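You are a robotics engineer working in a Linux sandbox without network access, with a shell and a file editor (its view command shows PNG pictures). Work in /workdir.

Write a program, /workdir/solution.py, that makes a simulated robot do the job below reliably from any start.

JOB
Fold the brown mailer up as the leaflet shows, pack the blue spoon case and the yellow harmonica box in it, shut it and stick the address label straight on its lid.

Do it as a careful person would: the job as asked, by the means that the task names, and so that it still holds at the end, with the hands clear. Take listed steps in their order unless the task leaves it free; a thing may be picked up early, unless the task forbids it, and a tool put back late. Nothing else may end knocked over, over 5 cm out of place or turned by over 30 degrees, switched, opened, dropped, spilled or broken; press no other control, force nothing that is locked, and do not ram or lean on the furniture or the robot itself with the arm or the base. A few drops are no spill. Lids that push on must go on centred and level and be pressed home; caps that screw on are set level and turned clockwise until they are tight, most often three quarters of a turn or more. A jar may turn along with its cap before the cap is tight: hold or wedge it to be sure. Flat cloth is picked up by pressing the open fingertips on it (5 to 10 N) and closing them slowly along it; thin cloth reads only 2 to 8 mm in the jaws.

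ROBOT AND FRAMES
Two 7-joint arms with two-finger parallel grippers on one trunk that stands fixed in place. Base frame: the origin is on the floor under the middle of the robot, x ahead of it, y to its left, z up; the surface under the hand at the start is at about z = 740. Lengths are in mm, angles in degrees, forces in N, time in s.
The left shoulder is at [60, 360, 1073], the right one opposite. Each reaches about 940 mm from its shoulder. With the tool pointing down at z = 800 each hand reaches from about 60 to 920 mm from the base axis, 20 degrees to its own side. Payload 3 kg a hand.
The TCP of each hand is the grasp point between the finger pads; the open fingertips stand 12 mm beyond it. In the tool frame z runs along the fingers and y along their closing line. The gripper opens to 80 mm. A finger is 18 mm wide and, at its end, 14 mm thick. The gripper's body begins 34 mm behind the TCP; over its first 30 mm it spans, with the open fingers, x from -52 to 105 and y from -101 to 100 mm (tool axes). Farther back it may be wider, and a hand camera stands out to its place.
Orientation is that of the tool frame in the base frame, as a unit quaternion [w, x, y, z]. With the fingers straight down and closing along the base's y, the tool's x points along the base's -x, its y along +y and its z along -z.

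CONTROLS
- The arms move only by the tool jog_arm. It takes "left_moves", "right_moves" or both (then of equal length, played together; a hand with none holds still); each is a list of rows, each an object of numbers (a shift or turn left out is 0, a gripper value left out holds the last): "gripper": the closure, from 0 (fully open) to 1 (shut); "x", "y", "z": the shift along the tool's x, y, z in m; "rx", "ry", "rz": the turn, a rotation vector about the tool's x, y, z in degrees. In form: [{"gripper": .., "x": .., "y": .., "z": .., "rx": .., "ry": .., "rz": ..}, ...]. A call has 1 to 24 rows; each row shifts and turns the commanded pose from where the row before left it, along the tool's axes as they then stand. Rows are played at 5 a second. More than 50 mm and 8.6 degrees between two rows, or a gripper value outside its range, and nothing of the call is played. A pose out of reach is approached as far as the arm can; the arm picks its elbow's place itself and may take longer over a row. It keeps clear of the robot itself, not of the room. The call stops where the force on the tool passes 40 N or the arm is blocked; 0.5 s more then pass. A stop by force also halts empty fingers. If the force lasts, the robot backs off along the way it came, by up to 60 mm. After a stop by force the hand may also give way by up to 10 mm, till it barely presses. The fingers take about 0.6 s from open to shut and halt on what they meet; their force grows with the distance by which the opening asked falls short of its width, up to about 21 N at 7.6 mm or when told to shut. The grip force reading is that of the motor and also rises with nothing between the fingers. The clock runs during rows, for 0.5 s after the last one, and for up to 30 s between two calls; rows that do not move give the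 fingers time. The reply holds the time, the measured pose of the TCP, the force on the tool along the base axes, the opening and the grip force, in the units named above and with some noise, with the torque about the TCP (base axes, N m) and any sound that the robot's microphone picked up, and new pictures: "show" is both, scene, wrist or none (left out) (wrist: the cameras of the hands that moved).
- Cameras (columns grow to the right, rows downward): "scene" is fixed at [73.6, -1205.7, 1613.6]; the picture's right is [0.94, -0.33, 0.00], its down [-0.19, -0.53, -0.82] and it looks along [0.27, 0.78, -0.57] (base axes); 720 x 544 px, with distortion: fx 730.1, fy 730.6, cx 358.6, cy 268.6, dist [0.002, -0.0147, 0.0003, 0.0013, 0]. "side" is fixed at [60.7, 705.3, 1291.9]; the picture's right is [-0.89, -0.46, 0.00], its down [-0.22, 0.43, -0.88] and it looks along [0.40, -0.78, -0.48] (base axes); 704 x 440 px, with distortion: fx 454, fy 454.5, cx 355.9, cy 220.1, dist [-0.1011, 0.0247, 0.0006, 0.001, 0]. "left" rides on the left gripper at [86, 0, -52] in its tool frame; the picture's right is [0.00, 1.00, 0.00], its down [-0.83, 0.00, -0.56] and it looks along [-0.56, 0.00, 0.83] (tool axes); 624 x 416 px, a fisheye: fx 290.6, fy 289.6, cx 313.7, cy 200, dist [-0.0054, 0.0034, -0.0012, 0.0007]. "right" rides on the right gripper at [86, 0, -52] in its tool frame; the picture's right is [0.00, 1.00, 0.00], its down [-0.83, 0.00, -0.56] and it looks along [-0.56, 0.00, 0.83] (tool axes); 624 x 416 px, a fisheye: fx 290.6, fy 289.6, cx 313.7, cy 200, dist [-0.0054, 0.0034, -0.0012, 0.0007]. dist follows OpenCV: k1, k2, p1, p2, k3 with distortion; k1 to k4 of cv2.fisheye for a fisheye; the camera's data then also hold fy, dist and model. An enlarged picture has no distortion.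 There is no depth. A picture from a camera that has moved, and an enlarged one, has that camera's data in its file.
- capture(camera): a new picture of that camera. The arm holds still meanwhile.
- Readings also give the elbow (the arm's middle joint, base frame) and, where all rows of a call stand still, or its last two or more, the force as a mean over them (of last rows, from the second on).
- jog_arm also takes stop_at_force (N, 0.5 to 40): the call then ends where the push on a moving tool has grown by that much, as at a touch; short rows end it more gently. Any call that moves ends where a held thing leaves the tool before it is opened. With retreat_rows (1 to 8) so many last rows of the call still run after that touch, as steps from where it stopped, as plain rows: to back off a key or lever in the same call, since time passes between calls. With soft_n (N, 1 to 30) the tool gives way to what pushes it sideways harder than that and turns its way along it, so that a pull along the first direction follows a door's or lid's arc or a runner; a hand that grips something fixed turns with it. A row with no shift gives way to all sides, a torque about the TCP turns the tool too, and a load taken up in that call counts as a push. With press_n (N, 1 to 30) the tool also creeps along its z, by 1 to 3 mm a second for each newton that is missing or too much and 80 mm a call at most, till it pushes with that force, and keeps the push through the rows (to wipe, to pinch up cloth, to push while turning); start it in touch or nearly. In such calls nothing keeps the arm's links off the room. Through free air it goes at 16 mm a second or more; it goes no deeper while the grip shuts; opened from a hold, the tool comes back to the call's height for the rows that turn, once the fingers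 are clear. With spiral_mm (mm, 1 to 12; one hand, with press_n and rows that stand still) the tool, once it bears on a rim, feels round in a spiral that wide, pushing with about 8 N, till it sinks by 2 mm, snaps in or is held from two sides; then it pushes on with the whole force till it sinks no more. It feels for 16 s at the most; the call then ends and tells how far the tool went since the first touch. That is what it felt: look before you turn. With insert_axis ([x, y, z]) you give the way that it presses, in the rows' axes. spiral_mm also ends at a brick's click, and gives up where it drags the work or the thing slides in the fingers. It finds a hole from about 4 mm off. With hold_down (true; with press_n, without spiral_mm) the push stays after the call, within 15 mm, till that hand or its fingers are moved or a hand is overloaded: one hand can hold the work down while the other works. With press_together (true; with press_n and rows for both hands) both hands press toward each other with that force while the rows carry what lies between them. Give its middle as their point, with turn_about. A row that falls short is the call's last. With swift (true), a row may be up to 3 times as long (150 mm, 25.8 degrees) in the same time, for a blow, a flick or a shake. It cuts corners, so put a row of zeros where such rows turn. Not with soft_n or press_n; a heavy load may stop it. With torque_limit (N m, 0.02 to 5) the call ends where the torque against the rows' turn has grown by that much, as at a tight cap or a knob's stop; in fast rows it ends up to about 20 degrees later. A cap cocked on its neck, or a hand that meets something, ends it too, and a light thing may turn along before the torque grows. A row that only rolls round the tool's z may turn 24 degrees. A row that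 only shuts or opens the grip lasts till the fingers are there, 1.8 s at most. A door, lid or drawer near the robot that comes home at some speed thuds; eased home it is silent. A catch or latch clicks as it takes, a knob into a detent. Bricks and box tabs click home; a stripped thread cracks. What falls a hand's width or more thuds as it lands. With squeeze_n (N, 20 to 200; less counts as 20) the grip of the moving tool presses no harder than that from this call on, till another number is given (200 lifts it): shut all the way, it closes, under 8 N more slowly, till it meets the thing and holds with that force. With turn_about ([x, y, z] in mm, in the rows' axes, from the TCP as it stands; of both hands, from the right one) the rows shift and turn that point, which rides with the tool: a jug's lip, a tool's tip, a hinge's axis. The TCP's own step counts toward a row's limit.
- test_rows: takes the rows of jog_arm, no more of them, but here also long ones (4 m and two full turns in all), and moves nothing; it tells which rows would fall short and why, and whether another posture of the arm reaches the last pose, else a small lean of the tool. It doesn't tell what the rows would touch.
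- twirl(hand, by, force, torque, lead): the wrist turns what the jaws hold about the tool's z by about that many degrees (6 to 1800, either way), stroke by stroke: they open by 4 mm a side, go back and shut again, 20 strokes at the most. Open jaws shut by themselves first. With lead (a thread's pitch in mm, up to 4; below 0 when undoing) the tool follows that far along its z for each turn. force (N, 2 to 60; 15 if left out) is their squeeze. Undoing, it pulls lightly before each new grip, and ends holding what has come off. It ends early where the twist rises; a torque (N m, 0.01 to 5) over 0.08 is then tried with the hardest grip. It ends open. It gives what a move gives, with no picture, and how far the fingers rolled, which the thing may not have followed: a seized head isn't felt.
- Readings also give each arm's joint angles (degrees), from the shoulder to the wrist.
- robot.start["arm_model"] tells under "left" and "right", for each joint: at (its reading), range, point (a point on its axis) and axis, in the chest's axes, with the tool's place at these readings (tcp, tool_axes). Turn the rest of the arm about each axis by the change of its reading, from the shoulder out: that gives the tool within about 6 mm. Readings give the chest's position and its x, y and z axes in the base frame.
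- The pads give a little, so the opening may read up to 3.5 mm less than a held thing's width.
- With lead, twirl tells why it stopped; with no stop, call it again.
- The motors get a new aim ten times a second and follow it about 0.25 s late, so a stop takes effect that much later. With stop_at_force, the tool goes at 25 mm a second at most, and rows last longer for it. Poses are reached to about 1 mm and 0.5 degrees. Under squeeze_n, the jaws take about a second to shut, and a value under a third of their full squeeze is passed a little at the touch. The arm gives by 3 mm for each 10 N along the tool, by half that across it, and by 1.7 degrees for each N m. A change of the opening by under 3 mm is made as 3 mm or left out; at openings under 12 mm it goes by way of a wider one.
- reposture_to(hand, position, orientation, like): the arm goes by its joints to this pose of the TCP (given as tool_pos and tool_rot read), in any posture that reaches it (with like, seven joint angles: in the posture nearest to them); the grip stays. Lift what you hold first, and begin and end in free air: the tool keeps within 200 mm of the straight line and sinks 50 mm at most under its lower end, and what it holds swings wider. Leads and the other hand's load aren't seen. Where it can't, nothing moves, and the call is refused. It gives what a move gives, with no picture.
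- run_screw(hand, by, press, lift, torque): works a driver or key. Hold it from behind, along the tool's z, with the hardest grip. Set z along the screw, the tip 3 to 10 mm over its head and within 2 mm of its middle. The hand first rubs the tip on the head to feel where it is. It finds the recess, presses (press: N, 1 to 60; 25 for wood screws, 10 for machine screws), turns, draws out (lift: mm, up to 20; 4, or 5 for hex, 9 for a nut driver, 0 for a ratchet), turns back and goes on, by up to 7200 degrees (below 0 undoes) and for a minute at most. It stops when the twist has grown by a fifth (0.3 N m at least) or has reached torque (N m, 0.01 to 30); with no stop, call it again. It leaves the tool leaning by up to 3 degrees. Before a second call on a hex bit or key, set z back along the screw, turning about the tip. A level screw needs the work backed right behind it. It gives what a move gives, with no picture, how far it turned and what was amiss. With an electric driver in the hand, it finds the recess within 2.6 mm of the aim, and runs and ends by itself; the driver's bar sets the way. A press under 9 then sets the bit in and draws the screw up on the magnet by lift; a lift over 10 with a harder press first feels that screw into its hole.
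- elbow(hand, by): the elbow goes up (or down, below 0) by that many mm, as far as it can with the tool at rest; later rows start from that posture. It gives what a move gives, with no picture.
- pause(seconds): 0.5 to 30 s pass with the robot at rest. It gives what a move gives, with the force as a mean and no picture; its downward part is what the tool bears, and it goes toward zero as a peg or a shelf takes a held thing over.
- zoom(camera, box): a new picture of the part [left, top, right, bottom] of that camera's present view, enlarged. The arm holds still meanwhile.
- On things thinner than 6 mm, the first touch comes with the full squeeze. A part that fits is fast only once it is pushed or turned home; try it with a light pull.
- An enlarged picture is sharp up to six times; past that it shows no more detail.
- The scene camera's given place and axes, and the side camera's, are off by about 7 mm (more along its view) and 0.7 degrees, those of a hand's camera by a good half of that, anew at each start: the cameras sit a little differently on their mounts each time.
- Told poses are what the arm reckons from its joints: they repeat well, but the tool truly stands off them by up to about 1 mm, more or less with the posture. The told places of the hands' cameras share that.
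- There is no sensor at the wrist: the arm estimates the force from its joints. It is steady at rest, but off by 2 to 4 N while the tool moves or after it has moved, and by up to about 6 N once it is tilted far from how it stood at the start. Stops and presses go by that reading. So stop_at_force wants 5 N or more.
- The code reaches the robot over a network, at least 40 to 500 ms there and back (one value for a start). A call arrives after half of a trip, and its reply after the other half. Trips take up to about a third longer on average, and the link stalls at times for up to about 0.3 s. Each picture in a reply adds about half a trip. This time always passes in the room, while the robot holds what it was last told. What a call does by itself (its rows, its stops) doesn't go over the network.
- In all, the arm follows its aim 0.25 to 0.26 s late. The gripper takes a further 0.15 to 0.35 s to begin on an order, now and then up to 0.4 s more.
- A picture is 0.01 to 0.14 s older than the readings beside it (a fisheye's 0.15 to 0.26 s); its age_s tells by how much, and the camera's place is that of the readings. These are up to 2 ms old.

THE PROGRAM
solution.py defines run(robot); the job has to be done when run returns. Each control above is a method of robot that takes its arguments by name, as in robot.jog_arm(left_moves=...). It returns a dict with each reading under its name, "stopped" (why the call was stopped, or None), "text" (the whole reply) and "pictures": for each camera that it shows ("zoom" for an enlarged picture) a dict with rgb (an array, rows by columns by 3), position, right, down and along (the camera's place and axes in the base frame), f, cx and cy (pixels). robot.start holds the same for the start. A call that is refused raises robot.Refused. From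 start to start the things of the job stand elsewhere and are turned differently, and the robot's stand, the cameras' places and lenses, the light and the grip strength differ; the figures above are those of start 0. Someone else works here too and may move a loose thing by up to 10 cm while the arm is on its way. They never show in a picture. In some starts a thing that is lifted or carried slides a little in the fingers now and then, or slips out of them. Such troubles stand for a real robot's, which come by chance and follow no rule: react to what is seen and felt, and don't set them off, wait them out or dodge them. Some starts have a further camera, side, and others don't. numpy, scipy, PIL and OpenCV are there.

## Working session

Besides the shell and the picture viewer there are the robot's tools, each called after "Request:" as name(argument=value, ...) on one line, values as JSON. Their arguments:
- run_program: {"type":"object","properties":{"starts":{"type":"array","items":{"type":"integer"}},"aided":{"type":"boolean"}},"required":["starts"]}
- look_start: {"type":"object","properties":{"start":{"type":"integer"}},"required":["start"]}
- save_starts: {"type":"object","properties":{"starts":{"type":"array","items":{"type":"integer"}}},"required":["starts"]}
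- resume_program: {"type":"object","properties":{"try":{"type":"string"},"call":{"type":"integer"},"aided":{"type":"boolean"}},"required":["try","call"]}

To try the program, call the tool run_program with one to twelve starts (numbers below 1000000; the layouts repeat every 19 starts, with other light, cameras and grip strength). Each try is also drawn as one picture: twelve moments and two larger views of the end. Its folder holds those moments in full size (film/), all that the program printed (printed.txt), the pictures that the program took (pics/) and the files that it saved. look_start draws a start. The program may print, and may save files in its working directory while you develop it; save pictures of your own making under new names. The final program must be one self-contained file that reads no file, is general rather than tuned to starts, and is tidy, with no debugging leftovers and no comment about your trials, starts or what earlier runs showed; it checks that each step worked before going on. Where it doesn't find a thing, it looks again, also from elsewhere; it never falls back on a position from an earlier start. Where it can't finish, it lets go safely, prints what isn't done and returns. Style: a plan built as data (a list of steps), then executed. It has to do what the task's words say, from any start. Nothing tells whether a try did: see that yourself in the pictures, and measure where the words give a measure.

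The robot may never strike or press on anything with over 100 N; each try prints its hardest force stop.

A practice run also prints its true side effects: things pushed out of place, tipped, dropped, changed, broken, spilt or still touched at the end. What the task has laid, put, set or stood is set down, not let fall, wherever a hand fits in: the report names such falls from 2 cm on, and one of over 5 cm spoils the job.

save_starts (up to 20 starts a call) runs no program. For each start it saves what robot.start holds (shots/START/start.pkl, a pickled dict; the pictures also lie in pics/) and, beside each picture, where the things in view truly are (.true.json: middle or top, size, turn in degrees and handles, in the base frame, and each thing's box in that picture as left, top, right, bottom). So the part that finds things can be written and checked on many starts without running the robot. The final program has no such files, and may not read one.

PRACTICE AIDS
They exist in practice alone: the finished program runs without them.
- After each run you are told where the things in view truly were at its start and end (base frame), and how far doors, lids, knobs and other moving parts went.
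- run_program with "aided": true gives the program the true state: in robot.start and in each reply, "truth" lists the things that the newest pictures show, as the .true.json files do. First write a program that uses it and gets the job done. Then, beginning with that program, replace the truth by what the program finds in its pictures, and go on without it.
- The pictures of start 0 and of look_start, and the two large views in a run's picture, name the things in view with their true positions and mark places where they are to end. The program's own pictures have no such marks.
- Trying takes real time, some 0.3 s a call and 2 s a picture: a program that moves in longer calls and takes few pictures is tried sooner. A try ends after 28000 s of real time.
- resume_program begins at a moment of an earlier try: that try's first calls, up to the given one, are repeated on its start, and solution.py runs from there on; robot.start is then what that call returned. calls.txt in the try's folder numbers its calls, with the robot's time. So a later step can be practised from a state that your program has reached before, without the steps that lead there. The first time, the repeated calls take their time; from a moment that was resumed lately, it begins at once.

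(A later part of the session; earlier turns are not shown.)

```bash
cd /workdir; cat v2/e_fold.py
```

```text
# ---------------------------------------------------------------- folding

# The patches of bare table that the mailer and the hands need at each stage.
FLAT_ROOM = [(-238, 238, -70, 70), (-170, 170, -130, 250), (-100, 100, 0, 310), (-30, 30, -150, 0)]
BACK_ROOM = [(-238, 238, -70, 70), (-170, 170, 0, 250), (-100, 100, 0, 310), (60, 240, 200, 340)]
SIDE_ROOM = [(-238, 238, -70, 70), (-200, 200, 0, 175)]
BOX_ROOM = [(-200, 200, -80, 200), (-120, 120, 0, 240)]


def drag(job, way):
    """Slide the blank along the frames, caged by a fingertip in each notch between back ear and lid wing.
    The fingertips feel for the table, and then keep just clear of it."""
    def notch(frame, side, out, z):
        return frame.tool(side, (133 + out, 133.5 + 0.6 * out, z), 0, width=0)

    job.travel({side: notch(job.box, side, 10, 15) for side in NAME}, 120)
    job.press({side: notch(job.box, side, 10, 0) for side in NAME}, 4)
    level = {side: job.pose(side).p[2] - TABLE - TIP + 1.7 for side in NAME}
    z = dict(level)
    job.move({side: [notch(job.box, side, 10, z[side])] for side in NAME})
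    for frames in ([job.box], way[:3], way[3:6], way[6:]):
        for side in NAME:
            z[side] += 0.7 * (level[side] + TABLE + TIP - job.pose(side).p[2])
        job.move({side: [notch(frame, side, 0, z[side]) for frame in frames] for side in NAME}, step=10)
        job.box = frames[-1]
    job.move({side: [notch(job.box, side, 4, z[side]), notch(job.box, side, 4, 20)] for side in NAME}, step=10)


def lay_square(job):
    site = job.site(FLAT_ROOM, 425, -40)
    for _ in range(4):
        job.look()
        if job.box.near(site, 12, 3):
            return
        drag(job, job.route(site))
    job.look()
    require(job.box.near(site, 30, 8), "the blank does not follow the fingertips")


def edge_push(box, v, z, lean=0):
    return box.tool(LEFT, (0, v, z), -90, (0, -lean), 0, (-9, 0, TIP))


def prise_front(job):
    """From touching the table, skim up to the flat front wall and lift its edge till the crease gives.
    The blank slides a little; gives the v at which the crease ends up."""
    def push(v, z):
        return edge_push(job.box, v, z)

    def tips():
        return job.box.local(job.pose(LEFT).p) + (0, 9, -TIP)

    table = z = tips()[2]
    job.go(LEFT, push(-131, z), step=0.7)
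    while tips()[2] < table + 0.25 and z < table + 2:
        z += 0.3
        job.go(LEFT, push(-131, z))
    idle = job.force(LEFT)
    for v in span(-128.5, -111, 2.5):
        job.go(LEFT, push(v, z), step=0.8)
        if (job.force(LEFT) - idle) @ job.box.R[:, 1] < -8.5:
            break
    #@ job.log('load', 0)
    crease = min(tips()[1] + 59, -59)
    job.go(LEFT, *(push(*arc((crease, z), crease - v, a, -1)) for a in (1.5, 3, 6, 10, 15, 20, 25, 30, 35, 40, 44)))
    #@ job.log('lift')
    _, v, height = tips()
    crease = np.clip(v + math.sqrt(max(59 ** 2 - (height - z) ** 2, 0)), -64, -48)
    job.go(LEFT, *(push(*arc((crease, z), radius, a, -1)) for radius, a in ((58, 38), (60, 32), (62, 26), (66, 20))),
           push(crease - 68, 18))
    return crease


def raise_front(job):
    """The right hand holds the floor down; the left one lifts the wall's edge by friction and folds it over."""
    box, crease = job.box, -64
    if job.bends["front"] > 75:
        return

    def hold(up):
        return box.tool(RIGHT, (0, 30, BOARD + up), -90, (0, 42), 60, (-9, 0, TIP))

    def fold(a):
        return edge_push(box, *arc((crease - 4, BOARD), 44, a, -1), np.interp(a, [70, 130], [20, 30]))

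    job.travel({RIGHT: hold(20), LEFT: edge_push(box, -131, 20)}, 120)
    job.move({RIGHT: [hold(4)], LEFT: [edge_push(box, -131, 4)]}, step=10)
    job.move({RIGHT: [hold(-4.5)], LEFT: [edge_push(box, -131, -3)]}, step=0.9)
    if job.bends["front"] < 9:
        crease = prise_front(job)
    job.go(LEFT, edge_push(box, crease - 68, 9, 20), edge_push(box, crease - 56, 9, 20), *map(fold, span(12, 164, 6)))
    job.wait(3)
    #@ job.log('over')
    job.go(LEFT, *map(fold, span(156, 70, 8)))
    job.go(RIGHT, hold(8), step=3)
    job.move({LEFT: [box.tool(LEFT, (60, -100, 120), -90, (5, -15))], RIGHT: [box.tool(RIGHT, (70, 40, 100), -90, (5, 25))]})
    job.bends.update({"front": 88, "left front ear": -30, "right front ear": -30})
    job.look(loose={"front": 8, "left front ear": 15, "right front ear": 15})
    require(job.shows({"front": 88}, {"front": 45}), "the front wall does not stand")


def take_front(job, side):
    """Pinch the front wall; if the lid's weight has tipped the floor up, bring that down."""
    def grip(width, up=0, tilt=job.bends["base"]):
        return job.box.tipped((0, 64, BOARD / 2), u=tilt).tool(side, (76, -64, 47 + up), 0, (10, 0), width, TCP)

    if job.holds[side] == "front":
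        return
    job.travel({side: grip(40, 40)}, 120)
    job.go(side, grip(40), step=15)
    job.grip(side, 0)
    job.wait(0.5)
    job.holds[side] = "front"
    #@ job.log('pinch', 0)
    require(1.5 < job.pose(side).width < 6, "the front wall is not in the jaws")
    if job.bends["base"]:
        job.go(side, *(grip(0, 0, a) for a in span(job.bends["base"], 0, 4)))
        job.bends["base"] = 0


def release(job, side):
    """Let go of the mailer, and stand by at the side."""
    what, job.holds[side] = job.holds[side], None
    if what == "tuck":
        job.go(side, *(tuck_grip(job.box, side, a, 92) for a in span(LID_HELD, LID_AT_REST, 4)))
        job.bends.update({"lid": LID_AT_REST - 90, "tuck": 64})
    if what == "rim":
        job.go(side, job.shifted(side, 8 * UP), step=3)
    elif what:
        job.grip(side, 40)
    if what:
        job.go(side, job.shifted(side, -45 * job.aim[side].R[:, 2]))
        standby = job.box.tool(side, (200, 120 if what == "tuck" else -30, 170 if what == "tuck" else 130), 0, (10, 0))
        job.go(side, *job.swing(side, job.aim[side], standby))


def carry(job, side, goal, loose=None):
    """Slide the mailer by its front wall, and keep hold of it."""
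    take_front(job, side)
    if not job.box.near(goal, 10, 2):
        held, box = job.aim[side], job.box
        way = [place.at(0, 0, 1.5) for place in job.route(goal)] + [goal]
        job.go(side, *(box.carry(held, place) for place in way), step=20)
        job.box = goal
    job.raise_elbow(side)
    held = job.box
    job.look(loose=loose)
    require(1.5 < job.pose(side).width < 6, "the front wall has slipped out of the jaws")
    require(abs(wrap(job.box.yaw - held.yaw)) < 4, "the mailer has caught on something")


def crease_back(job):
    """The right hand holds the back wall on the table while the left one swings the floor up by its front wall."""
    if job.bends["back"] > 21:
        return
    carry(job, LEFT, job.site(BACK_ROOM, 425, -40), HANGING_LID)
    box, held = job.box, job.aim[LEFT]
    hold = box.tool(RIGHT, (66, 92, BOARD), 90, (0, 18), 34, (9, 0, TIP))

    def lifted(a):
        return box.carry(held, box.tipped((0, 64, BOARD / 2), u=-a).tipped((0, -64, BOARD / 2), u=a / 6))

    job.travel({RIGHT: hold._replace(p=hold.p + 20 * UP)}, 140)
    job.press({RIGHT: hold}, 12)
    #@ job.log('held')
    job.go(LEFT, *map(lifted, span(0, 66, 4)))
    job.wait(3)
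    #@ job.log('lifted')
    job.go(LEFT, *map(lifted, span(66, 40, 4)))
    job.go(RIGHT, job.shifted(RIGHT, 8 * UP), step=3)
    job.go(RIGHT, job.shifted(RIGHT, box.R @ (60, 0, 40)), job.shifted(RIGHT, box.R @ (200, 0, 100)))
    job.go(LEFT, *map(lifted, span(40, 0, 4)))
    job.bends.update({"front": 89, "back": 29})
    job.look(loose=HANGING_LID)
    require(job.bends["back"] > 21, "the back wall has not bent")


def raise_back(job):
    """The left hand holds the floor down; the right one sweeps the lid far over, and the back wall with it."""
    if job.bends["back"] > 48:
        return
    site = job.site(BACK_ROOM, 425, -40)
    if job.holds[LEFT] != "front" or not job.box.near(site, 30, 8):
        carry(job, LEFT, site, HANGING_LID)
    box, rest = job.box, max(job.bends["back"], 27)
    hold = box.tool(LEFT, (78, -12, BOARD), -90, (0, -22), 70, (9, 0, TIP))

    def behind(a, out=0):
        """The flap's edge rides on the slanted finger, which draws back a little so as not to wedge."""
        v, z = arc((64, BOARD / 2), 203, a)
        drawn = np.interp(a, [50, 80], [0, 1])
        return box.tool(RIGHT, (79 + 3 * drawn + out, v + 18 * sin(a), z - 27 + 8 * drawn), 0, (38, 0), 0)

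    job.travel({RIGHT: behind(rest - 7, 60)}, 170)
    job.go(RIGHT, behind(rest - 7), behind(rest + 2), step=8)
    #@ job.log('under')
    release(job, LEFT)
    job.travel({LEFT: hold._replace(p=hold.p + box.R @ (0, 10, 25))}, 140)
    job.press({LEFT: hold}, 15)
    #@ job.log('held')
    job.go(RIGHT, *map(behind, span(rest + 2, 110, 3)))
    job.wait(8)
    #@ job.log('over')
    job.go(RIGHT, *map(behind, span(110, 50, 5)), behind(50, 90))
    job.go(LEFT, job.shifted(LEFT, 8 * UP), job.shifted(LEFT, box.R @ (0, 10, 25)), step=5)
    job.look(loose={**HANGING_LID, "back": (30, 45, 60)})
    require(job.bends["back"] > 45, "the back wall does not stand")


HANGING_LID = {"back": 8, "lid": 3}
UPRIGHT_LID = {"lid": 3}
SEESAW = {"back": (0, 15, 28, 45, 60, 15, 30), "base": (0, 0, 0, 0, 0, -15, -30), "lid": 3}

# Fingertip paths round the ears: u, v, z, the camera's azimuth, and the lean along u and v.
BACK_EAR = [(176, 122, 75, -10, 15, 8), (163, 120, 46, -10, 20, 8), (151, 116, 22, -10, 25, 8),
            (149, 83, 26, -10, 25, 8), (147, 66, 31, -20, 22, 5), (139, 52, 35, -30, 18, 3),
            (126, 41, 37, -40, 15, 0), (110, 35, 37, -48, 12, 0), (94, 35, 37, -58, 8, 0),
            (79, 41, 36, -70, 5, 0), (68, 54, 34, -80, 5, 0), (68, 58, 33, -80, 5, 0)]
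FRONT_EAR = [(*point, 0, 10, 0) for point in [
    (137, -116, 80), (137, -116, 35), (148, -76, 35), (146, -53, 35), (136, -37, 35), (120, -26, 35),
    (106, -22, 35), (96, -20, 35), (84, -21, 35), (71, -27, 35), (68, -31, 35)]]


def fold_ears(job, side):
    """Bend both ears of one side far inward, so that they spring back to square."""
    release(job, side)
    carry(job, -side, job.site(SIDE_ROOM + [(side * 190, side * 298, 55, 130)], 520, 0), HANGING_LID)
    ears = [NAME[side] + " back ear", NAME[side] + " front ear"]
    for way in (BACK_EAR, FRONT_EAR):
        poses = [job.box.tool(side, (u, v, z), camera, lean, 0) for u, v, z, camera, *lean in way]
        job.travel({side: poses[0]}, 110)
        job.go(side, *poses[1:-4], step=12)
        job.go(side, *poses[-4:], step=8)
        job.wait(3)
        #@ job.log('ear')
        job.go(side, *poses[:-7:-1], poses[-6]._replace(p=poses[-6].p + job.box.R @ (side * 20, 0, 60)))
    job.bends.update(dict.fromkeys(ears, 92))
    job.look(loose=HANGING_LID)
    for ear in ears:
        require(job.shows({ear: 92}, {ear: -20}), f"the {ear} is not turned in")


def take_ear(job, side):
    """Pinch a back ear and set the back wall upright by it."""
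    def grip(width, wall=job.bends["back"], up=0):
        return job.box.tipped((0, 64, BOARD / 2), u=wall - 90).tool(side, (100, 28, 43 + up), -90, (0, -8), width, TCP)

    job.travel({side: grip(36)._replace(p=job.box.world((side * 100, 30, 110)))}, 110)
    job.go(side, grip(36, up=25), grip(36), step=12)
    job.grip(side, 0)
    job.holds[side] = "ear"
    job.go(side, *(grip(0, a) for a in span(job.bends["back"], 97, 4)))
    #@ job.log('righted')
    require(1.5 < job.pose(side).width < 6, "the back ear is not in the jaws")
    job.bends.update({"back": 92})


def fold_side(job, side):
    """The other hand rolls the mailer so that this one gets under the side; it raises the wall, folds
    the inner wall down between its fingers, and presses the tabs into their slots."""
    box, held = job.box, job.aim[-side]

    def holder(roll):
        return box.carry(held, box.tipped((-side * 103, 0, 0), v=-side * roll))

    def finger(u, z, camera, lean, width=0):
        return box.tool(side, (u, -29, z), camera, (lean, 0), width, (0, width / 2, TIP))

    def jaws(*way):
        return [finger(u, z, -90, lean, width) for u, z, lean, width in way]

    def astride(z, width):
        return box.tool(side, (100, -29, z), -90, width=width)

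    if job.bends[NAME[side] + " wall"] > 28:        # raised before, and sprung half back
        job.travel({side: finger(230, 125, -90, 15)}, 150)
        job.go(side, *jaws((225, 62, 15, 0), (180, 68, 20, 0), (140, 74, 25, 0), (112, 80, 28, 0), (98, 84, 30, 0)), step=6)
        job.go(side, *jaws(*((98, 84, 30, width) for width in span(0, 66, 11))))
        job.go(side, *jaws((98, 82, 38, 62), (79, 76, 38, 62), (62, 72, 38, 62), (62, 65, 32, 58)), step=4)
    else:
        job.travel({side: finger(255, 110, 0, 25)}, 120)
        job.move({side: [finger(255, 100, 0, 25), finger(250, 90, 0, 25)], -side: [holder(12), holder(24)]}, step=12)
        #@ job.log('rolled')
        job.go(side, finger(212, 90, 0, 25), finger(205, 108, 0, 25), step=8)
        job.move({side: [finger(u, z, 0, 25) for u, z in ((197, 115), (186, 111), (177, 96), (162, 86))],
                  -side: [holder(a) for a in (18, 12, 6, 0)]}, step=4)
        job.go(side, finger(147, 98, -30, 25), finger(120, 108, -60, 30),
               *jaws((87, 104, 35, 0), (83, 100, 36, 25), (80, 96, 36, 60)), step=5)
        job.go(side, *jaws((73, 85, 35, 60), (62, 65, 32, 58)), step=4)
    #@ job.log('astride')
    job.go(side, *jaws((60, 52, 26, 55), (58, 38, 20, 53), (60, 25, 12, 48), (70, 19, 4, 36)), step=3)
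    #@ job.log('240')
    job.go(side, *jaws((80, 17, 0, 26)), step=2)
    #@ job.log('250')
    job.clicks = 0
    for _ in range(6):
        job.go(side, *jaws((87, 19.5, 0, 18)), step=1.5)
        job.go(side, *jaws((97.5, 24, 2, 4)), step=1.5)
        if job.pose(side).width > 11:
            job.wait(2)
        #@ job.log('shut')
        require(7 < job.pose(side).width < 24, f"the {NAME[side]} wall is not in the jaws")
        z = 12
        while not job.clicks and z > 1 and job.force(side)[2] < (29 if job.pose(side).width < 11.5 else 18):
            job.go(side, *jaws((97.5, z, 0, 4)), step=1)
            #@ job.log(f'z{z:.0f}', 0)
            z -= np.clip((32 - job.force(side)[2]) / 3.3, 1, 4)
        job.go(side, astride(17, 16))
        if job.clicks:
            break
    require(job.clicks, f"the tabs of the {NAME[side]} side do not click home")
    job.locked.add(side)
    job.bends.update({NAME[side] + part: 90 for part in (" wall", " top", " inner")}, back=90, front=90, lid=0)
    job.go(side, astride(9.5, 16), step=1.5)
    #@ job.log('seated')
    job.go(side, astride(20, 26))
    job.go(side, astride(90, 26))


def any_side(side):
    """The ways in which a side may stand: flat, sprung back from some stage of its folding, or shut."""
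    parts = {" wall": (5, 45, 50, 52, 90), " top": (0, 10, 40, 56, 80), " inner": (0, 5, 10, 45, 100)}
    return {NAME[side] + part: angles for part, angles in parts.items()}


def fold_first_side(job):
    if RIGHT not in job.locked:
        carry(job, RIGHT, job.site(SIDE_ROOM, 520, 0), HANGING_LID)
        take_ear(job, LEFT)
        release(job, RIGHT)
        job.look(loose={"back": 3})
        fold_side(job, RIGHT)
    check_side(job, RIGHT)


def fold_second_side(job):
    if LEFT not in job.locked:
        take_front(job, RIGHT)
        release(job, LEFT)
        job.look(loose=UPRIGHT_LID)
        fold_side(job, LEFT)
    check_side(job, LEFT)


def check_side(job, side):
    job.look(loose=UPRIGHT_LID)
    wall = NAME[side] + " wall"
    require(job.shows({wall: 90}, {wall: 50}), f"the {wall} has sprung open")
```

```bash
cd /workdir; cat v2/f_pack.py v2/h_plan.py v2/d_job.py
```

```text
# ---------------------------------------------------------------- the lid

LID_AT_REST = 25    # how far over level the lid stands once it has been laid back
LID_HELD = 5        # and how far while its wings are folded
OPEN_LID = {"lid": 8, "tuck": 12}
ANY_OPEN_LID = {"lid": (0, -20, -42, -65), "tuck": (0, 20, 42, 64)}
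ANY_LID = {"lid": (-65, -40, -18, 8, 30, 55, 90), "tuck": (64, 60, 58, 68, 75, 80, 90)}


def lid_frame(box, rise):
    """The mailer's frame turned with the lid, which stands `rise` over level behind the box."""
    return box.tipped((0, 64, HINGE), u=rise)


def tuck_grip(box, side, rise, slope, width=0, out=0):
    """The jaws along the tuck flap, which stands `slope` over level."""
    flap = lid_frame(box, rise).tipped((0, 188.7, HINGE), u=slope - rise - 90)
    return flap.tool(side, (52, 188.7, HINGE + 36 + out), 0, (8, 0), width, TCP)


def take_tuck(job, side, slope):
    rise = 90 + job.bends["lid"]
    job.travel({side: tuck_grip(job.box, side, rise, slope, 70, 45)}, 210)
    job.go(side, tuck_grip(job.box, side, rise, slope, 70), step=15)
    job.grip(side, 0)
    job.wait(0.5)
    job.holds[side] = "tuck"
    #@ job.log('tuck')
    require(1.5 < job.pose(side).width < 6, "the tuck flap is not in the jaws")
    return rise


def lay_lid_back(job):
    """Bend the lid far back, out of the way of the hands; that also creases its tuck flap."""
    carry(job, RIGHT, job.site(BOX_ROOM, 470, 0), UPRIGHT_LID)
    rise = take_tuck(job, LEFT, 90)
    job.go(LEFT, *(tuck_grip(job.box, LEFT, a, 92) for a in span(rise, -22, 6)))
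    job.wait(2)
    #@ job.log('back')
    job.go(LEFT, *(tuck_grip(job.box, LEFT, a, 92) for a in span(-22, LID_HELD, 6)))
    require(1.5 < job.pose(LEFT).width < 6, "the tuck flap has slipped out of the jaws")


def fold_wing(job, side):
    """The other hand holds the lid level by its tuck flap; this one folds the wing far over."""
    release(job, side)
    if job.holds[-side] != "tuck":
        rise = take_tuck(job, -side, 92)
        job.go(-side, *(tuck_grip(job.box, -side, a, 92) for a in span(rise, LID_HELD, 5)))
    lid, wing = lid_frame(job.box, LID_HELD), NAME[side] + " wing"

    def finger(u, z, lean=35):
        return lid.tool(side, (u, 142, HINGE + z), 0, (lean, 0), 0, (-9, 0, TIP))

    def fold(a):
        return finger(*arc((92, 0), 39, a), np.interp(a, [45, 110, 160], [35, 25, 5]))

    job.travel({side: finger(160, 30)}, 130)
    job.go(side, finger(155, -22), finger(128, -22), step=12)
    job.go(side, finger(127, 0), finger(122, 26), step=6)
    job.go(side, *map(fold, span(45, 160, 8)))
    job.wait(3)
    #@ job.log('wing')
    job.go(side, *map(fold, span(150, 70, 10)), finger(160, 80, 25))
    job.bends[wing] = 95
    release(job, -side)
    job.look(loose=OPEN_LID)
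    require(job.shows({wing: 95}, {wing: 30}), f"the {wing} does not stand")


# ---------------------------------------------------------------- packing

def hold_rim(job, side):
    """Steady the box under a fingertip on its side wall."""
    hold = job.box.tool(side, (101.5, -44, RIM), 0, (38, 0), 0, (9, 0, TIP))
    if job.holds[side] != "rim" or np.linalg.norm(job.pose(side).p - hold.p) > 5:
        job.travel({side: hold._replace(p=hold.p + 25 * UP)}, 120)
        job.press({side: hold}, 9)
        job.holds[side] = "rim"


def over(frame, height, width=80):
    """The left hand above a thing that lies along the frame's u."""
    return frame.at(0, 0, 0, wrap(frame.yaw + 60, 180) - 60 - frame.yaw).tool(LEFT, (0, 0, height), 0, width=width)


def pick(job, shape):
    """Take one of the goods near its top, so that the hand will clear the box's rim; gives the pose of the grip."""
    for _ in range(3):
        place = find(job, shape, LEFT, TRAY, lambda place: over(place, 110))
        job.go(LEFT, over(place, shape.height + 20, shape.width + 22))
        close = fit(job.photograph(LEFT), shape, place, loose={"z": 3}, reaches=(12, 8, 5, 3))
        #@ print('      close support %.2f' % close.support['all'], place.local(close.frame.origin)); job.spotted(shape, close.frame)
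        if close.support["all"] > 0.15 and close.frame.near(place, 10, 6):
            break
    grip = over(place, shape.height - 12, shape.width + 22)
    job.go(LEFT, grip, step=12)
    job.grip(LEFT, 0)
    job.wait(0.5)
    #@ job.log('got', 0)
    require(has(job, shape), f"{shape.name} is not in the jaws")
    job.holds[LEFT] = shape.name
    return grip


def has(job, shape):
    return abs(job.pose(LEFT).width - shape.width + 1) < 4


def pack(job, shape, v):
    """Set one of the goods down on the box's floor, at v."""
    if job.holds[RIGHT] != "rim":
        release(job, RIGHT)
    job.look(loose=OPEN_LID)
    hold_rim(job, RIGHT)
    grip = pick(job, shape)

    def inside(z, width=0, out=0):
        return job.box.tool(LEFT, (out, v, BOARD + shape.height - 12 + z), 0, width=width)

    try:
        job.go(LEFT, job.shifted(LEFT, 25 * UP), step=10)
        job.travel({LEFT: inside(75, out=250)}, 90)
        job.go(LEFT, inside(75), step=30)
        job.go(LEFT, inside(25), step=10)
        job.go(LEFT, inside(3), step=5)
        #@ job.log('down')
        require(has(job, shape), f"{shape.name} has slipped out of the jaws")
    except Trouble:
        if has(job, shape):
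            job.travel({LEFT: grip._replace(width=0)}, 190, step=15)
        raise
    job.holds[LEFT] = None
    job.grip(LEFT, shape.width + 5)
    job.go(LEFT, inside(20, None), step=8)
    job.go(LEFT, inside(85, None), step=15)
    #@ job.log('put'); job.spotted(shape, job.box)


def push_back(job, shape, v):
    """Slide what lies in the box to v, to make room for the fingers."""
    def fingers(v, z):
        return job.box.tool(LEFT, (0, v, z), 0, width=0)

    end = v - shape.width / 2 - 13
    job.look(loose=OPEN_LID)
    hold_rim(job, RIGHT)
    job.travel({LEFT: fingers(-31, 80)}, 105)
    job.go(LEFT, fingers(-31, 70))
    job.go(LEFT, fingers(-31, 19), step=10)
    job.go(LEFT, fingers(end, 19), step=4)
    #@ job.log('pushed')
    job.go(LEFT, fingers(end - 6, 19), fingers(end - 6, 100), step=15)
    #@ job.log('up'); job.spotted(shape, job.box)


# ---------------------------------------------------------------- the plan

# A step that fails is tried again, after a fresh look at the mailer and at the creases named in `loose`.
Step = namedtuple("Step", "name action arguments loose tries", defaults=((), None, 3))

PLAN = [
    Step("survey the table", survey),
    Step("lay the blank square", lay_square, tries=5),
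    Step("raise the front wall", raise_front, (), {"front": (0, 16, 50, 88)}),
    Step("crease the back wall", crease_back, (), SEESAW),
    Step("raise the back wall", raise_back, (), SEESAW),
    Step("turn in the right ears", fold_ears, (RIGHT,), HANGING_LID),
    Step("turn in the left ears", fold_ears, (LEFT,), HANGING_LID),
    Step("fold the right side", fold_first_side, (), {**any_side(RIGHT), "back": (50, 50, 52, 55, 85)}),
    Step("fold the left side", fold_second_side, (), any_side(LEFT)),
    Step("lay the lid back", lay_lid_back, (), ANY_OPEN_LID),
    Step("fold the right wing", fold_wing, (RIGHT,), ANY_OPEN_LID),
    Step("fold the left wing", fold_wing, (LEFT,), ANY_OPEN_LID),
    Step("pack the spoon case", pack, (SPOON_CASE, 9), OPEN_LID),
    Step("push it to the back", push_back, (SPOON_CASE, 41), OPEN_LID),
    Step("pack the harmonica box", pack, (HARMONICA_BOX, -17), OPEN_LID),
    Step("crease the tuck flap", crease_tuck, (), ANY_LID),
    Step("shut the lid", shut, (), ANY_LID),
    Step("lay the label on the lid", lay_label),
    Step("press it on", press_label, tries=2),
]


def let_go(job, keep=()):
    """Open what is shut on anything not named in `keep`, and draw both hands back, or else straight up."""
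    job.settle(NAME)
    for side in NAME:
        for way in (-job.aim[side].R[:, 2], UP):
            try:
                if job.holds[side] not in keep:
                    if job.holds[side] != "rim":
                        job.grip(side, min(job.pose(side).width + 20, 80))
                    job.holds[side] = None
                if job.pose(side).p[2] < TABLE + 220:
                    job.go(side, job.shifted(side, 70 * way), job.shifted(side, 70 * way + (0, -50 * side, 30)), step=10)
                break
            except Trouble as trouble:
                print(f"the {NAME[side]} hand could not draw back: {trouble}")


def run(robot):
    job = Job(robot)
    for number, step in enumerate(PLAN):
        #@ if job.begin(number, step): continue
        for attempt in range(step.tries):
            try:
                if attempt and job.box:
                    job.look(loose=step.loose)
                step.action(job, *step.arguments)
                break
            except Trouble as trouble:
                print(f"{step.name}: {trouble}")
                #@ job.failed()
                let_go(job, keep=["label"] if attempt + 1 < step.tries else [])
        else:
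            print("Not done:", "; ".join(rest.name for rest in PLAN[number:]))
            return
    #@ job.begin(len(PLAN), None)
    print("The mailer is folded, packed, shut and labelled.")
# ---------------------------------------------------------------- what the robot knows

def watching(frame, side, height=230):
    """From here the hand's camera overlooks the frame."""
    x, y, _ = frame.world((0, 20, 0))
    return Frame(max(x, 440), y, SQUARE).tool(side, (140, 0, height), 0, width=80)


class Job(Arms):
    """The arms, with what has been seen."""

    def __init__(self, robot):
        super().__init__(robot)
        self.trims = {side: np.zeros(6) for side in NAME}
        self.box = None         # the mailer's frame
        self.bends = {}         # its creases
        self.locked = set()     # the sides whose tabs have clicked home
        self.clear = None       # bare table, over GRID
        self.seen = {}          # where the other things were last seen
        self.face = None        # the label's print
        self.views = []

    def photograph(self, *sides):
        self.wait(0.5)
        self.views = [View(self.call("capture", camera=NAME[side])["pictures"][NAME[side]], side, self.trims)
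                      for side in sides]
        return self.views

    def look(self, *sides, loose=None):
        """Find the mailer anew with these hands, and measure the bends named in `loose`: each is given
        with its spread, or with several angles at which it may stand."""
        sides = sides or [side for side in NAME if not self.holds[side]]
        loose = loose or {}
        spreads = {key: 8 if np.ndim(value) else value for key, value in loose.items()}
        doubts = {key: value for key, value in loose.items() if np.ndim(value)}
        guesses = [{**self.bends, **dict(zip(doubts, angles))} for angles in zip(*doubts.values())]
        for height in (230, 330):
            self.rise({side: watching(self.box, side, height) for side in sides})
            views = self.photograph(*sides)
            fits = [fit(views, MAILER, self.box, bends, spreads) for bends in guesses or [self.bends]]
            if max(map(self.merit, fits)) < 0.45:
                start = nearby(views[0], MAILER, self.box, max(fits, key=self.merit).bends)
                fits += [fit(views, MAILER, start, bends, spreads) for bends in guesses or [self.bends]]
            found = max(fits, key=lambda one: self.merit(one, fits))
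            #@ self.fitted(found)
            if self.merit(found) > 0.22:
                self.box, self.bends = found.frame, found.bends
                return
        raise Trouble("the mailer is not to be seen as it should lie")

    def merit(self, found, rivals=()):
        """How much of a fit's silhouette lies on edges, less a toll for bare table seen inside it
        and for card seen where only its rivals reach."""
        toll = area = 0
        for view in self.views:
            covers = [view.cover(MAILER.loops(one.frame, one.bends, view.eye)) for one in (found, *rivals)]
            own, union = covers[0], np.max(covers, 0)
            seen = view.surfaces(union)
            toll += 3 * own[seen < 0].sum() + 2 * (union - own)[seen > 0].sum()
            area += own.sum()
        return found.support["all"] - toll / (area + 1)

    def outline(self, view, bends=()):
        return view.cover(MAILER.loops(self.box, {**self.bends, **dict(bends)}, view.eye))

    def shows(self, bends, instead):
        """Whether the last pictures show the mailer with these bends rather than with the others."""
        votes = area = 0
        for view in self.views:
            a, b = self.outline(view, bends), self.outline(view, instead)
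            votes += ((a - b) * view.surfaces(np.maximum(a, b))).sum()
            area += np.abs(a - b).sum()
        #@ print(f'      shows {list(bends)[0]} {votes / (area + 1):.2f} of {area:.0f}')
        return votes > -0.1 * area

    def site(self, patches, x, y):
        """The square place nearest to x, y where the patches (u0, u1, v0, v1) fall on bare table."""
        kernel = stencil([np.array(oblong(*patch)) @ turn(z=SQUARE)[:2, :2].T for patch in patches], 400)
        blocked = cv2.filter2D(np.float32(~self.clear), -1, np.float32(kernel))
        stretch = np.maximum(np.linalg.norm(GRID - (60, 360), axis=-1) - 650, 0)       # of the left arm
        cost = 4 * blocked + np.linalg.norm((GRID - (x, y)) * (2.5, 1), axis=-1) + 3 * stretch
        cost[GRID[..., 0] > 560] = np.inf
        #@ print('      site', GRID.reshape(-1, 2)[cost.argmin()], 'blocked', round(blocked.flat[cost.argmin()]))
        return Frame(*GRID.reshape(-1, 2)[cost.argmin()], SQUARE)

    def route(self, goal):
        """Frames on a way to the goal along which the mailer sweeps as little as may be but bare table."""
        points = self.box.local(np.concatenate(MAILER.loops(self.box, self.bends, 2000 * UP)))
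        low = points[points[:, 2] < 40]
        blocked = cv2.dilate(np.uint8(~self.clear), np.ones((7, 7), np.uint8))

        def way(via):
            return [a.toward(b, part) for a, b in ((self.box, via), (via, goal)) for part in span(0, 1, 0.2)[1:]]

        def cost(via):
            cells = (np.concatenate([frame.world(low) for frame in way(via)])[:, :2] - GRID[0, 0]) / CELL
            swept = np.ravel_multi_index(np.round(cells).astype(int).T[::-1], blocked.shape, mode="clip")
            legs = np.linalg.norm([via.origin - self.box.origin, via.origin - goal.origin], axis=1)
            return blocked.flat[np.unique(swept)].sum() + 0.25 * np.hypot(legs, 10).sum()

        shifts = span(-75, 75, 25)
        via = min((self.box.toward(goal, part).at(u, v) for part in (0.5, 0.2, 0.8) for u in shifts for v in shifts),
                  key=cost)
        #@ print('      via', self.box.origin[:2], round(self.box.yaw), via.origin[:2], goal.origin[:2], 'cost %.0f instead of %.0f' % (cost(via), cost(self.box.toward(goal, .5))))
        return way(via)


def detect(views, shape, z, period, allowed=True):
    """The frame of a thing that lies flat on the plane z, or None."""
    fits = [fit([view], shape, start, reaches=(8, 5, 3, 3))
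            for start, view in candidates(views, shape, z, period, allowed)[:4]]
    found = max(fits, key=lambda f: f.support["all"])
    #@ print(f'      {shape.name} at', found.frame.origin, 'supports', *['%.2f' % f.support['all'] for f in fits])
    return found.frame if found.support["all"] > 0.5 else None


def find(job, shape, side, z, above):
    """Look at a thing from the pose `above` it till it is seen twice in the same place.
    Where it is missing, look over the table from high up."""
    lookouts = [Frame(x, -side * y, SQUARE).tool(side, (0, 0, 340), camera, width=80)
                for x, y, camera in ((480, 330, -90), (520, 120, -90), (520, 200, 180), (480, 480, -90), (500, -60, 0))]
    for _ in range(10):
        place, job.seen[shape.name] = job.seen[shape.name], None
        require(place or lookouts, f"{shape.name} was not found")
        job.travel({side: above(place) if place else lookouts.pop(0)}, z + 130)
        found = job.seen[shape.name] = detect(job.photograph(side), shape, z, 180, REACH[side])
        #@ job.spotted(shape, found)
        if found and place and np.linalg.norm(found.origin - place.origin) < 25:
            return found
    raise Trouble(f"{shape.name} does not lie still")


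def upright(label):
    """The label lies on its feeder with its top away from the robot."""
    return label.at(0, 0, 0, wrap(label.yaw - SQUARE, 180) + SQUARE - label.yaw)


def survey(job):
    """Find the blank, trim the hand cameras on it, and map the bare table and the other things."""
    views = []
    for x, y in ((480, -40), (420, -140), (560, 40)):
        over = Frame(x, y, SQUARE)
        job.travel({side: over.tool(side, (200, 0, 370), -90, (0, 15), 80) for side in NAME}, 250)
        views += job.photograph(*NAME)
        job.box = detect(job.views, MAILER, 0, 360)
        if job.box:
            break
    require(job.box, "the flat mailer was not found")
    x, y, _ = job.box.world((0, 40, 0))
    over = Frame(np.clip(x, 440, 560), np.clip(y, -140, 40), SQUARE)
    for camera, height in ((65, 250), (0, 290)):
        job.travel({side: over.tool(side, (170, 0, height), camera, width=80) for side in NAME}, 250)
        views += job.photograph(*NAME)
    found = fit(views, MAILER, job.box, trim=True)
    #@ job.fitted(found); print('      trims', job.trims[LEFT], job.trims[RIGHT])
    require(found.support["all"] > 0.7, "the views of the blank disagree")
    job.box, job.bends = found.frame, found.bends

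    bare = sum(np.float32(plan_view(view, view.surfaces(job.outline(view)), 0) < -0.5) for view in views) > 0
    blank = footprint(MAILER.loops(job.box, {}, UP * 2000))
    clear = cv2.morphologyEx(np.uint8(blank | bare), cv2.MORPH_CLOSE, np.ones((5, 5), np.uint8))
    job.clear = cv2.morphologyEx(clear, cv2.MORPH_OPEN, np.ones((7, 7), np.uint8)) > 0
    for shape, z, side in ((SPOON_CASE, TRAY, LEFT), (HARMONICA_BOX, TRAY, LEFT), (LABEL, FEEDER, RIGHT)):
        job.seen[shape.name] = detect(views, shape, z, 180, ~job.clear & REACH[side])
        #@ job.spotted(shape, job.seen[shape.name])
    if job.seen[LABEL.name]:        # its dark feeder is easily taken for table
        job.clear &= ~footprint([upright(job.seen[LABEL.name]).world([(u, v, 0) for u, v in oblong(-62, 62, -26, 97)])])
    #@ job.save_map()
```

```bash
cd /workdir; sed 's/ q[-0-9,]*//g' runs/093_start78/log.txt | awk '/^== 15 /{f=1} f' | cut -c1-260 | head -90; cat dev/tr.py
```

```text
== 15 crease the tuck flap (call 328, 595 s) 
[336] look    sup 0.68/0.67 moved(-1 -1|-0.3) lid~-66 tuck~57 | box(1 2 1|1|0) 
[344] tuck    L(-102 -44 77)F(-1 -2 9)w0 R(52 177 147)F(1 2 1)w3 box(1 1 1|1|0) tuck=67
[346] 100     L(-102 -44 77)F(-1 -1 9)w0 R(53 11 202)F(3 1 1)w3 box(1 1 2|-0|0) lid=9 tuck=50
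[354] look    sup 0.65/0.65 moved(-2 -0|0.0) lid~-21 tuck~55 | box(3 2 1|-0|0) lid=-20 tuck=56
== 16 shut the lid (call 354, 634 s) 
[358] 44      L(-100 -43 77)F(-0 -0 8)w0 R(13 -17 148)F(-1 1 1)w80 box(3 2 1|-0|0) lid=44 tuck=63
  TEXT[359] stopped in row 8 (left hand): the force on the tool passed its limit at 40 N (the readings are from after the stop); the commanded pose is now the measured one
shut the lid: stopped in row 8 (left hand): the force on the tool passed its limit at 40 N (the readings are from after the stop); the commanded pose is now the measured one
   at ['shut:1303', 'go:183', 'move:207']
[359] FAILED  L(-100 -43 77)F(-2 -1 2)w0 R(13 -14 138)F(1 -1 2)w57 box(3 4 1|-0|0) tuck=75
[366] look    sup 0.62/0.61 moved(0 3|-0.6) lid~10 tuck~63 | box(3 1 1|0|0) lid=8 tuck=63
[373] 44      L(-102 -44 76)F(0 -0 10)w0 R(12 -17 149)F(-1 1 1)w80 box(3 1 1|0|0) lid=43
  TEXT[374] stopped in row 9 (left hand): the force on the tool passed its limit at 40 N (the readings are from after the stop); the commanded pose is now the measured one
shut the lid: stopped in row 9 (left hand): the force on the tool passed its limit at 40 N (the readings are from after the stop); the commanded pose is now the measured one
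   at ['shut:1303', 'go:183', 'move:207']
[374] FAILED  L(-102 -44 76)F(-2 0 -2)w10 R(13 -13 138)F(2 -0 2)w54 box(4 2 1|0|0) tuck=85
[382] look    sup 0.57/0.57 moved(2 3|-0.5) tuck~62 | box(2 0 1|1|0) lid=8 tuck=63
[389] 44      L(-103 -45 76)F(-2 -0 3)w0 R(13 -16 148)F(2 -0 1)w80 box(2 0 1|1|0) lid=43
  TEXT[390] stopped in row 7 (left hand): the force on the tool passed its limit at 40 N (the readings are from after the stop); the commanded pose is now the measured one
shut the lid: stopped in row 7 (left hand): the force on the tool passed its limit at 40 N (the readings are from after the stop); the commanded pose is now the measured one
   at ['shut:1303', 'go:183', 'move:207']
[390] FAILED  L(-102 -45 76)F(-2 -1 1)w10 R(12 -15 141)F(1 0 1)w60 box(3 1 1|-0|0) tuck=70
Not done: shut the lid; lay the label on the lid; press it on
import sys,json,glob,numpy as np
np.set_printoptions(precision=0,suppress=True,linewidth=200)
d=glob.glob('/workdir/runs/'+sys.argv[1])[0]; a,b=int(sys.argv[2]),int(sys.argv[3]); H=sys.argv[4] if len(sys.argv)>4 else 'LR'
for l in open(d+'/trace.jsonl'):
    n,c,w,L,R=json.loads(l)
    if a<=n<=b and c not in('capture',):
        print(n,c[:3],[x for x in w if x.split(':')[0] not in('move','go','call','run','<module>')][-1],*[f'{k}{np.array(X[0]).round().astype(int)} F{np.array(X[2]).round().astype(int)} w{X[3]:.0f} q{np.array(X[4]).round().astype(int)}'.replace('  ',' ').replace('  ',' ').replace('[ ','[') for k,X in (('L',L),('R',R)) if k in H])
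```

```bash
cd /workdir; sed 's/ q[-0-9,]*//g' runs/093_start76/log.txt | awk '/^== 7 /{f=1} f' | cut -c1-260 | head -90; ls runs/093_start76 | head -30
```

```text
== 7 fold the right side (call 177, 318 s) 
      site [524.   0.] blocked 0
[181] look    sup 0.73/0.73 moved(-0 0|0.0) | box(-1 -1 2|-0|0) 
[185] righted L(-100 25 39)F(0 -0 5)w3 R(75 -64 47)F(-0 3 0)w3 box(-1 0 2|-0|0) back=90
[191] look    sup 0.54/0.53 moved(-1 1|0.3) back~88 | box(-0 -1 1|-1|0) fron=86
[193] rolled  L(-114 24 37)F(0 1 0)w3 R(256 -30 102)F(3 0 -2)w0 box(-3 6 42|4|22) lbear=85 back=72 lwall=20 ltop=2
[197] astride L(-99 25 37)F(-3 2 -1)w3 R(94 -30 61)F(4 1 3)w57 box(4 5 2|3|0) rfear=108 lwall=7 rwall=92 rtop=46 rbear=99 rinne=43
  TEXT[198] stopped in row 12 (right hand): the force on the tool passed its limit at 45 N (the readings are from after the stop); the commanded pose is now the measured on
fold the right side: stopped in row 12 (right hand): the force on the tool passed its limit at 45 N (the readings are from after the stop); the commanded pose is now the measured one
   at ['fold_first_side:1075', 'fold_side:1034', 'go:183']
[198] FAILED  L(-102 26 37)F(-7 4 2)w3 R(88 -28 51)F(6 -5 10)w43 box(-0 5 1|2|0) lbear=89 rfear=97 rtop=18 rbear=92 rinne=103
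[209] look    sup 0.62/0.62 moved(-4 9|1.2) back~54 rwall~51 rtop~26 rinne~56 | box(-0 -1 1|0|0) rfear=89 rwall=51 rtop=24 rbear=84 rinne=60
      site [524.   0.] blocked 0
[213] pinch   L(-136 16 242)F(-0 -0 -0)w80 R(75 -64 48)F(0 0 1)w3 box(1 -0 2|0|0) back=55 rwall=47 fron=90
      via [534.2   4.7] -88 [529.1   2.3] [524.   0.] cost 15 instead of 15
[218] look    sup 0.74/0.74 moved(3 -1|0.5) back~47 lid~4 | box(-3 -0 2|-1|0) back=52
[222] righted L(-100 21 38)F(-3 3 0)w3 R(72 -65 47)F(3 -0 1)w3 box(-1 -1 2|-1|0) back=42 rbear=87
[228] look    sup 0.45/0.36 moved(12 -3|-0.3) back~86 | box(-12 3 2|-0|0) back=91 fron=86 rtop=18 rinne=48
[233] astride L(-111 24 38)F(-1 1 -0)w3 R(92 -29 60)F(3 3 1)w58 box(-12 3 2|1|0) rwall=68 rtop=32 rinne=80
  TEXT[234] stopped in row 13 (right hand): the force on the tool passed its limit at 44 N (the readings are from after the stop); the commanded pose is now the measured on
fold the right side: stopped in row 13 (right hand): the force on the tool passed its limit at 44 N (the readings are from after the stop); the commanded pose is now the measured one
   at ['fold_first_side:1075', 'fold_side:1034', 'go:183']
[234] FAILED  L(-112 25 38)F(-1 1 1)w3 R(81 -26 48)F(2 2 -1)w36 box(-11 5 1|1|0) rwall=86 rinne=103
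[245] look    sup 0.50/0.49 moved(-11 3|0.8) back~52 rwall~53 rtop~57 rinne~44 | box(-2 0 1|0|0) rwall=51 rtop=24 rbear=85 rinne=63
      site [524.   0.] blocked 0
[249] pinch   L(-129 20 242)F(-1 1 0)w80 R(76 -64 47)F(-1 1 0)w3 box(-2 0 2|0|0) back=54 rwall=41 fron=90
[253] look    sup 0.68/0.68 moved(1 1|-0.2) back~49 | box(-3 -1 2|0|0) 
[257] righted L(-101 23 39)F(-2 1 1)w3 R(75 -64 47)F(3 -1 -1)w3 box(-2 -1 2|-1|0) back=43
[264] look    sup 0.41/0.41 moved(-4 -2|-0.3) back~86 | box(3 2 2|0|0) back=90 fron=86 rtop=17 rinne=49
[269] astride L(-106 29 39)F(-18 7 2)w6 R(104 -28 67)F(26 -7 20)w60 box(-17 5 2|-1|0) lbear=104 rwall=35 rtop=127 rbear=89 rinne=-10
  TEXT[270] stopped in row 5 (right hand): the force on the tool passed its limit at 41 N (the readings are from after the stop); the commanded pose is now the measured one
fold the right side: stopped in row 5 (right hand): the force on the tool passed its limit at 41 N (the readings are from after the stop); the commanded pose is now the measured one
   at ['fold_first_side:1075', 'fold_side:1034', 'go:183']
[270] FAILED  L(-109 31 39)F(-5 2 0)w3 R(107 -28 63)F(7 -3 7)w54 box(-15 5 3|-2|1) lbear=95 rtop=119 rinne=1
Not done: fold the right side; fold the left side; lay the lid back; fold the right wing; fold the left wing; pack the spoon case; push it to the back; pack the harmonica box; crease the tuck flap; shut the lid; lay the label on the lid; press it on
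calls.txt
film
film.png
fit016.pkl
fit016l.jpg
fit016r.jpg
fit023.pkl
fit023l.jpg
fit023r.jpg
fit039.pkl
fit039l.jpg
fit039r.jpg
fit054.pkl
fit054l.jpg
fit054r.jpg
fit082.pkl
fit082l.jpg
fit082r.jpg
fit091.pkl
fit091r.jpg
fit105.pkl
fit105r.jpg
fit128.pkl
fit128l.jpg
fit128r.jpg
fit137.pkl
fit137r.jpg
fit151.pkl
fit151r.jpg
fit163.pkl
```

```bash
cd /workdir; cat v2/z_dev.py; cat mk.py; sed -n 350,362p runs/093_start78/calls.txt | cut -c1-200
```

```text
import json, pickle, base64, traceback
from PIL import Image
np.set_printoptions(precision=1, suppress=True, linewidth=170)
import builtins
def print(*a):
    with open('log.txt', 'a') as f: builtins.print(*a, file=f)
    t = str(a[0])
    if not t.startswith(('[', '==', '  ')): builtins.print(t[:110])
TRUE = {'the spoon case': 'blue spoon case', 'the harmonica box': 'yellow harmonica box', 'the label': 'address label'}
def ab(k):
    k = k.replace('brown mailer ', '').replace('outer wall', 'wall').replace('wall top', 'top').replace('inner wall', 'inner').replace('lid wing', 'wing').replace('tuck flap', 'tuck').replace('front wall', 'front').replace('back wall', 'back').split()
    return ''.join(w[0] for w in k[:-1]) + k[-1][:4]
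class Job(Job):
    KEEP = 'aim trims holds locked box bends clear seen face truth prev n'.split()
    def __init__(s, robot):
        super().__init__(robot); s.truth = {}; s.prev = {}; s.n = 0; s.first = 0; s.note(robot.start); s.k = 0; s.faults = set(FAULTS.get(round(float(robot.start['pictures']['left']['position'][0])), ())) if not RESUME else set(FAULTS.get(0, ()))
        if RESUME:
            st = pickle.loads(base64.b64decode(RESUME)); s.first = st.pop('step')
            def frame(a):
                if a is None: return None
                f = Frame(0, 0, 0); f.origin, f.R = a; return f
            st['aim'] = {k: Pose(*a) for k, a in st['aim'].items()}; st['box'] = frame(st['box']); st['seen'] = {k: frame(a) for k, a in st['seen'].items()}
            st['clear'] = np.unpackbits(st['clear'])[:GRID[..., 0].size].reshape(GRID.shape[:2]) > 0
            s.__dict__.update(st)
    def begin(s, number, step):
        if number < s.first or number > LAST + 1: return True
        s.k = number
        if number > 0:
            st = {k: getattr(s, k) for k in s.KEEP}; raw = lambda f: f and (f.origin, f.R)
            st.update(step=number, aim={k: tuple(a) for k, a in s.aim.items()}, box=raw(s.box), seen={k: raw(f) for k, f in s.seen.items()}, clear=np.packbits(s.clear))
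            pickle.dump(st, open(f'state{number}.pkl', 'wb'))
        if number > LAST or not step: return True
        print(f'== {number} {step.name} (call {s.n}, {s.state["time"]:.0f} s)', s.shoved())
    def shoved(s):
        o = ''
        for k, t in s.truth.items():
            if any(w in k for w in ('tray', 'feeder', 'leaflet')):
                now = np.r_[t['centre'][:2], t['yaw']]; d = now - s.prev.setdefault('at ' + k, now)
                if np.abs(d).max() > 3: o += f' SHOVED {k} {d}'; s.prev['at ' + k] = now
        return o
    def note(s, r):
        t = r.get('truth')
        if t:
            if isinstance(t, dict): t = t.get('things', t)
            for x in t: s.truth[x['name']] = dict(x, n=s.n)
    def call(s, control, **a):
        r = super().call(control, **a); s.n += 1; s.note(r)
        extra = [l for l in r['text'].split('\n') if l.strip() and not l.startswith(('truth', 'time:', 'left_', 'right_', 'chest ', 'left joints', 'right joints', 'stops so far'))]
        if extra and control not in ('capture', 'zoom', 'elbow'): print(f'  TEXT[{s.n}]', ' | '.join(extra)[:160])
        with open('trace.jsonl', 'a') as f:
            f.write(json.dumps([s.n, control, [t.name + ':' + str(t.lineno) for t in traceback.extract_stack()[-5:-1]]] + [[s.state.get(h + k) for k in ('_tool_pos', '_tool_rot', '_contact_force', '_width', '_joint angles')] for h in NAME.values()], default=lambda x: x.tolist()) + '\n')
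        return r
    def changes(s):
        now = {ab(k): v['now'] for k, v in s.truth.items() if 'now' in v}
        d = {k: v for k, v in now.items() if abs(v - s.prev.get(k, 0)) > (0.9 if k[1:] in ('top', 'inne') else 2.5)}; s.prev.update(d)
        o = ' '.join(f'{k}={v:.0f}' for k, v in d.items()); m = s.truth.get('brown mailer')
        if m and s.box and m['n'] > s.n - 3: o = 'box(%.0f %.0f %.0f|%.0f|%s) ' % (*s.box.local(np.array(m['centre'], float)), wrap(m['yaw'] - s.box.yaw), m.get('tilt')) + o
        return o
    def log(s, tag, pic=1):
        if pic and LOGS:
            for c in ('scene', 'side')[:LOGS]:
                try: s.robot.start['pictures'][c] if not RESUME else 0; s.call('capture', camera=c)
                except (Trouble, KeyError): pass
        F = s.box
        print(f'[{s.n}] {tag:7s}', *[NAME[h][0].upper() + '(%.0f %.0f %.0f)F(%.0f %.0f %.0f)w%.0f q%.0f,%.0f,%.0f' % (*F.local(s.pose(h).p), *F.R.T @ s.force(h), s.pose(h).width, *s.joints(h)[[2, 4, 5]]) for h in NAME], s.changes())
        if f'{s.k}:{tag}' in s.faults: s.faults.remove(f'{s.k}:{tag}'); raise Trouble('INJECTED ' + tag)
    def fitted(s, r):
        keep, s.box = s.box, r.frame
        print(f'[{s.n}] look    sup {r.support["all"]:.2f}/{s.merit(r):.2f} moved(%.0f %.0f|%.1f)' % (*keep.local(r.frame.origin)[:2], wrap(r.frame.yaw - keep.yaw)), *[f'{ab(k)}~{v:.0f}' for k, v in r.bends.items() if abs(v - s.bends.get(k, 0)) > .5], '|', s.changes()); s.box = keep
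        s.overlay(MAILER, r)
    def overlay(s, shape, r):
        for view in s.views:
            im = np.ascontiguousarray(view.lens['rgb']).copy()
            for l in shape.loops(r.frame, r.bends, view.eye): cv2.polylines(im, [np.round(view.pixels(l) * 8).astype(np.int32)], True, (255, 0, 255), 1, cv2.LINE_AA, 3)
            Image.fromarray(im).save(f'fit{s.n:03d}{NAME[view.side][0]}.jpg', quality=88)
        pickle.dump(dict(views=[(v.lens, v.side) for v in s.views], trims=s.trims, frame=(r.frame.origin, r.frame.R), bends=r.bends, truth=s.truth, shape=shape.name), open(f'fit{s.n:03d}.pkl', 'wb'))
    def spotted(s, shape, F):
        t = s.truth.get(TRUE[shape.name])
        print(f'[{s.n}] {shape.name}', 'NOT FOUND' if not F else t and 'off (%.1f %.1f %.1f|%.1f) tilt %s' % (*F.local(np.array(t['centre'], float)), wrap(t['yaw'] - F.yaw, 180), t.get('tilt')) or F.origin)
        if F: s.overlay(shape, Fit(F, {}, {}))
    def save_map(s): Image.fromarray(np.uint8(s.clear.T[::-1, ::-1]) * 255).save('map.png')
    def failed(s):
        print('   at', [t.name + ':' + str(t.lineno) for t in traceback.extract_tb(__import__('sys').exc_info()[2])][1:4])
        if s.box: s.log('FAILED')
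#!/usr/bin/env python3
"""mk.py [final] [-l LAST] [-g LOGS] [-r RUNDIR STEP]"""
import json,sys,glob,re,pickle,base64
a=sys.argv[1:]; opt=lambda k,d,n=1:(a[a.index(k)+n] if k in a else d)
src=''.join(open(f).read() for f in sorted(glob.glob('/workdir/v2/[a-y]_*.py')))
if 'final' in a: src=re.sub(r'(?m)^ *#@ .*\n','',src)
else:
    R=None
    if '-r' in a:
        d=glob.glob('/workdir/runs/'+opt('-r',0))[0]; b=open(f'{d}/state{opt("-r",0,2)}.pkl','rb').read(); R=base64.b64encode(b); print('resume',d.split('/')[-1],pickle.loads(b)['n'])
    FA={}
    for e in opt('-f','').split():
        k,v=e.split('='); FA[round(json.load(open(sorted(glob.glob(f'/workdir/runs/*_start{k}/pics/000_left.json'))[-1]))['position'][0]) if k!='r' else 0]=v.split(',')
    if FA: print(FA)
    src=src.replace('#@ ','')+f'\n\nFAULTS={FA!r}'+f'\n\nLAST={opt("-l",99)}; LOGS={opt("-g",1)}; RESUME={R!r}\n'+open('/workdir/v2/z_dev.py').read()
compile(src,'s','exec'); open('/workdir/solution.py','w').write(src)
350 629.9 s jog_arm
351 630.8 s elbow
352 632.8 s reposture_to
353 634.0 s pause
354 634.1 s capture
355 637.0 s jog_arm
356 638.4 s jog_arm
357 642.1 s jog_arm
358 645.5 s jog_arm
359 647.7 s jog_arm
360 651.0 s jog_arm
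361 652.2 s jog_arm
362 655.5 s jog_arm
```

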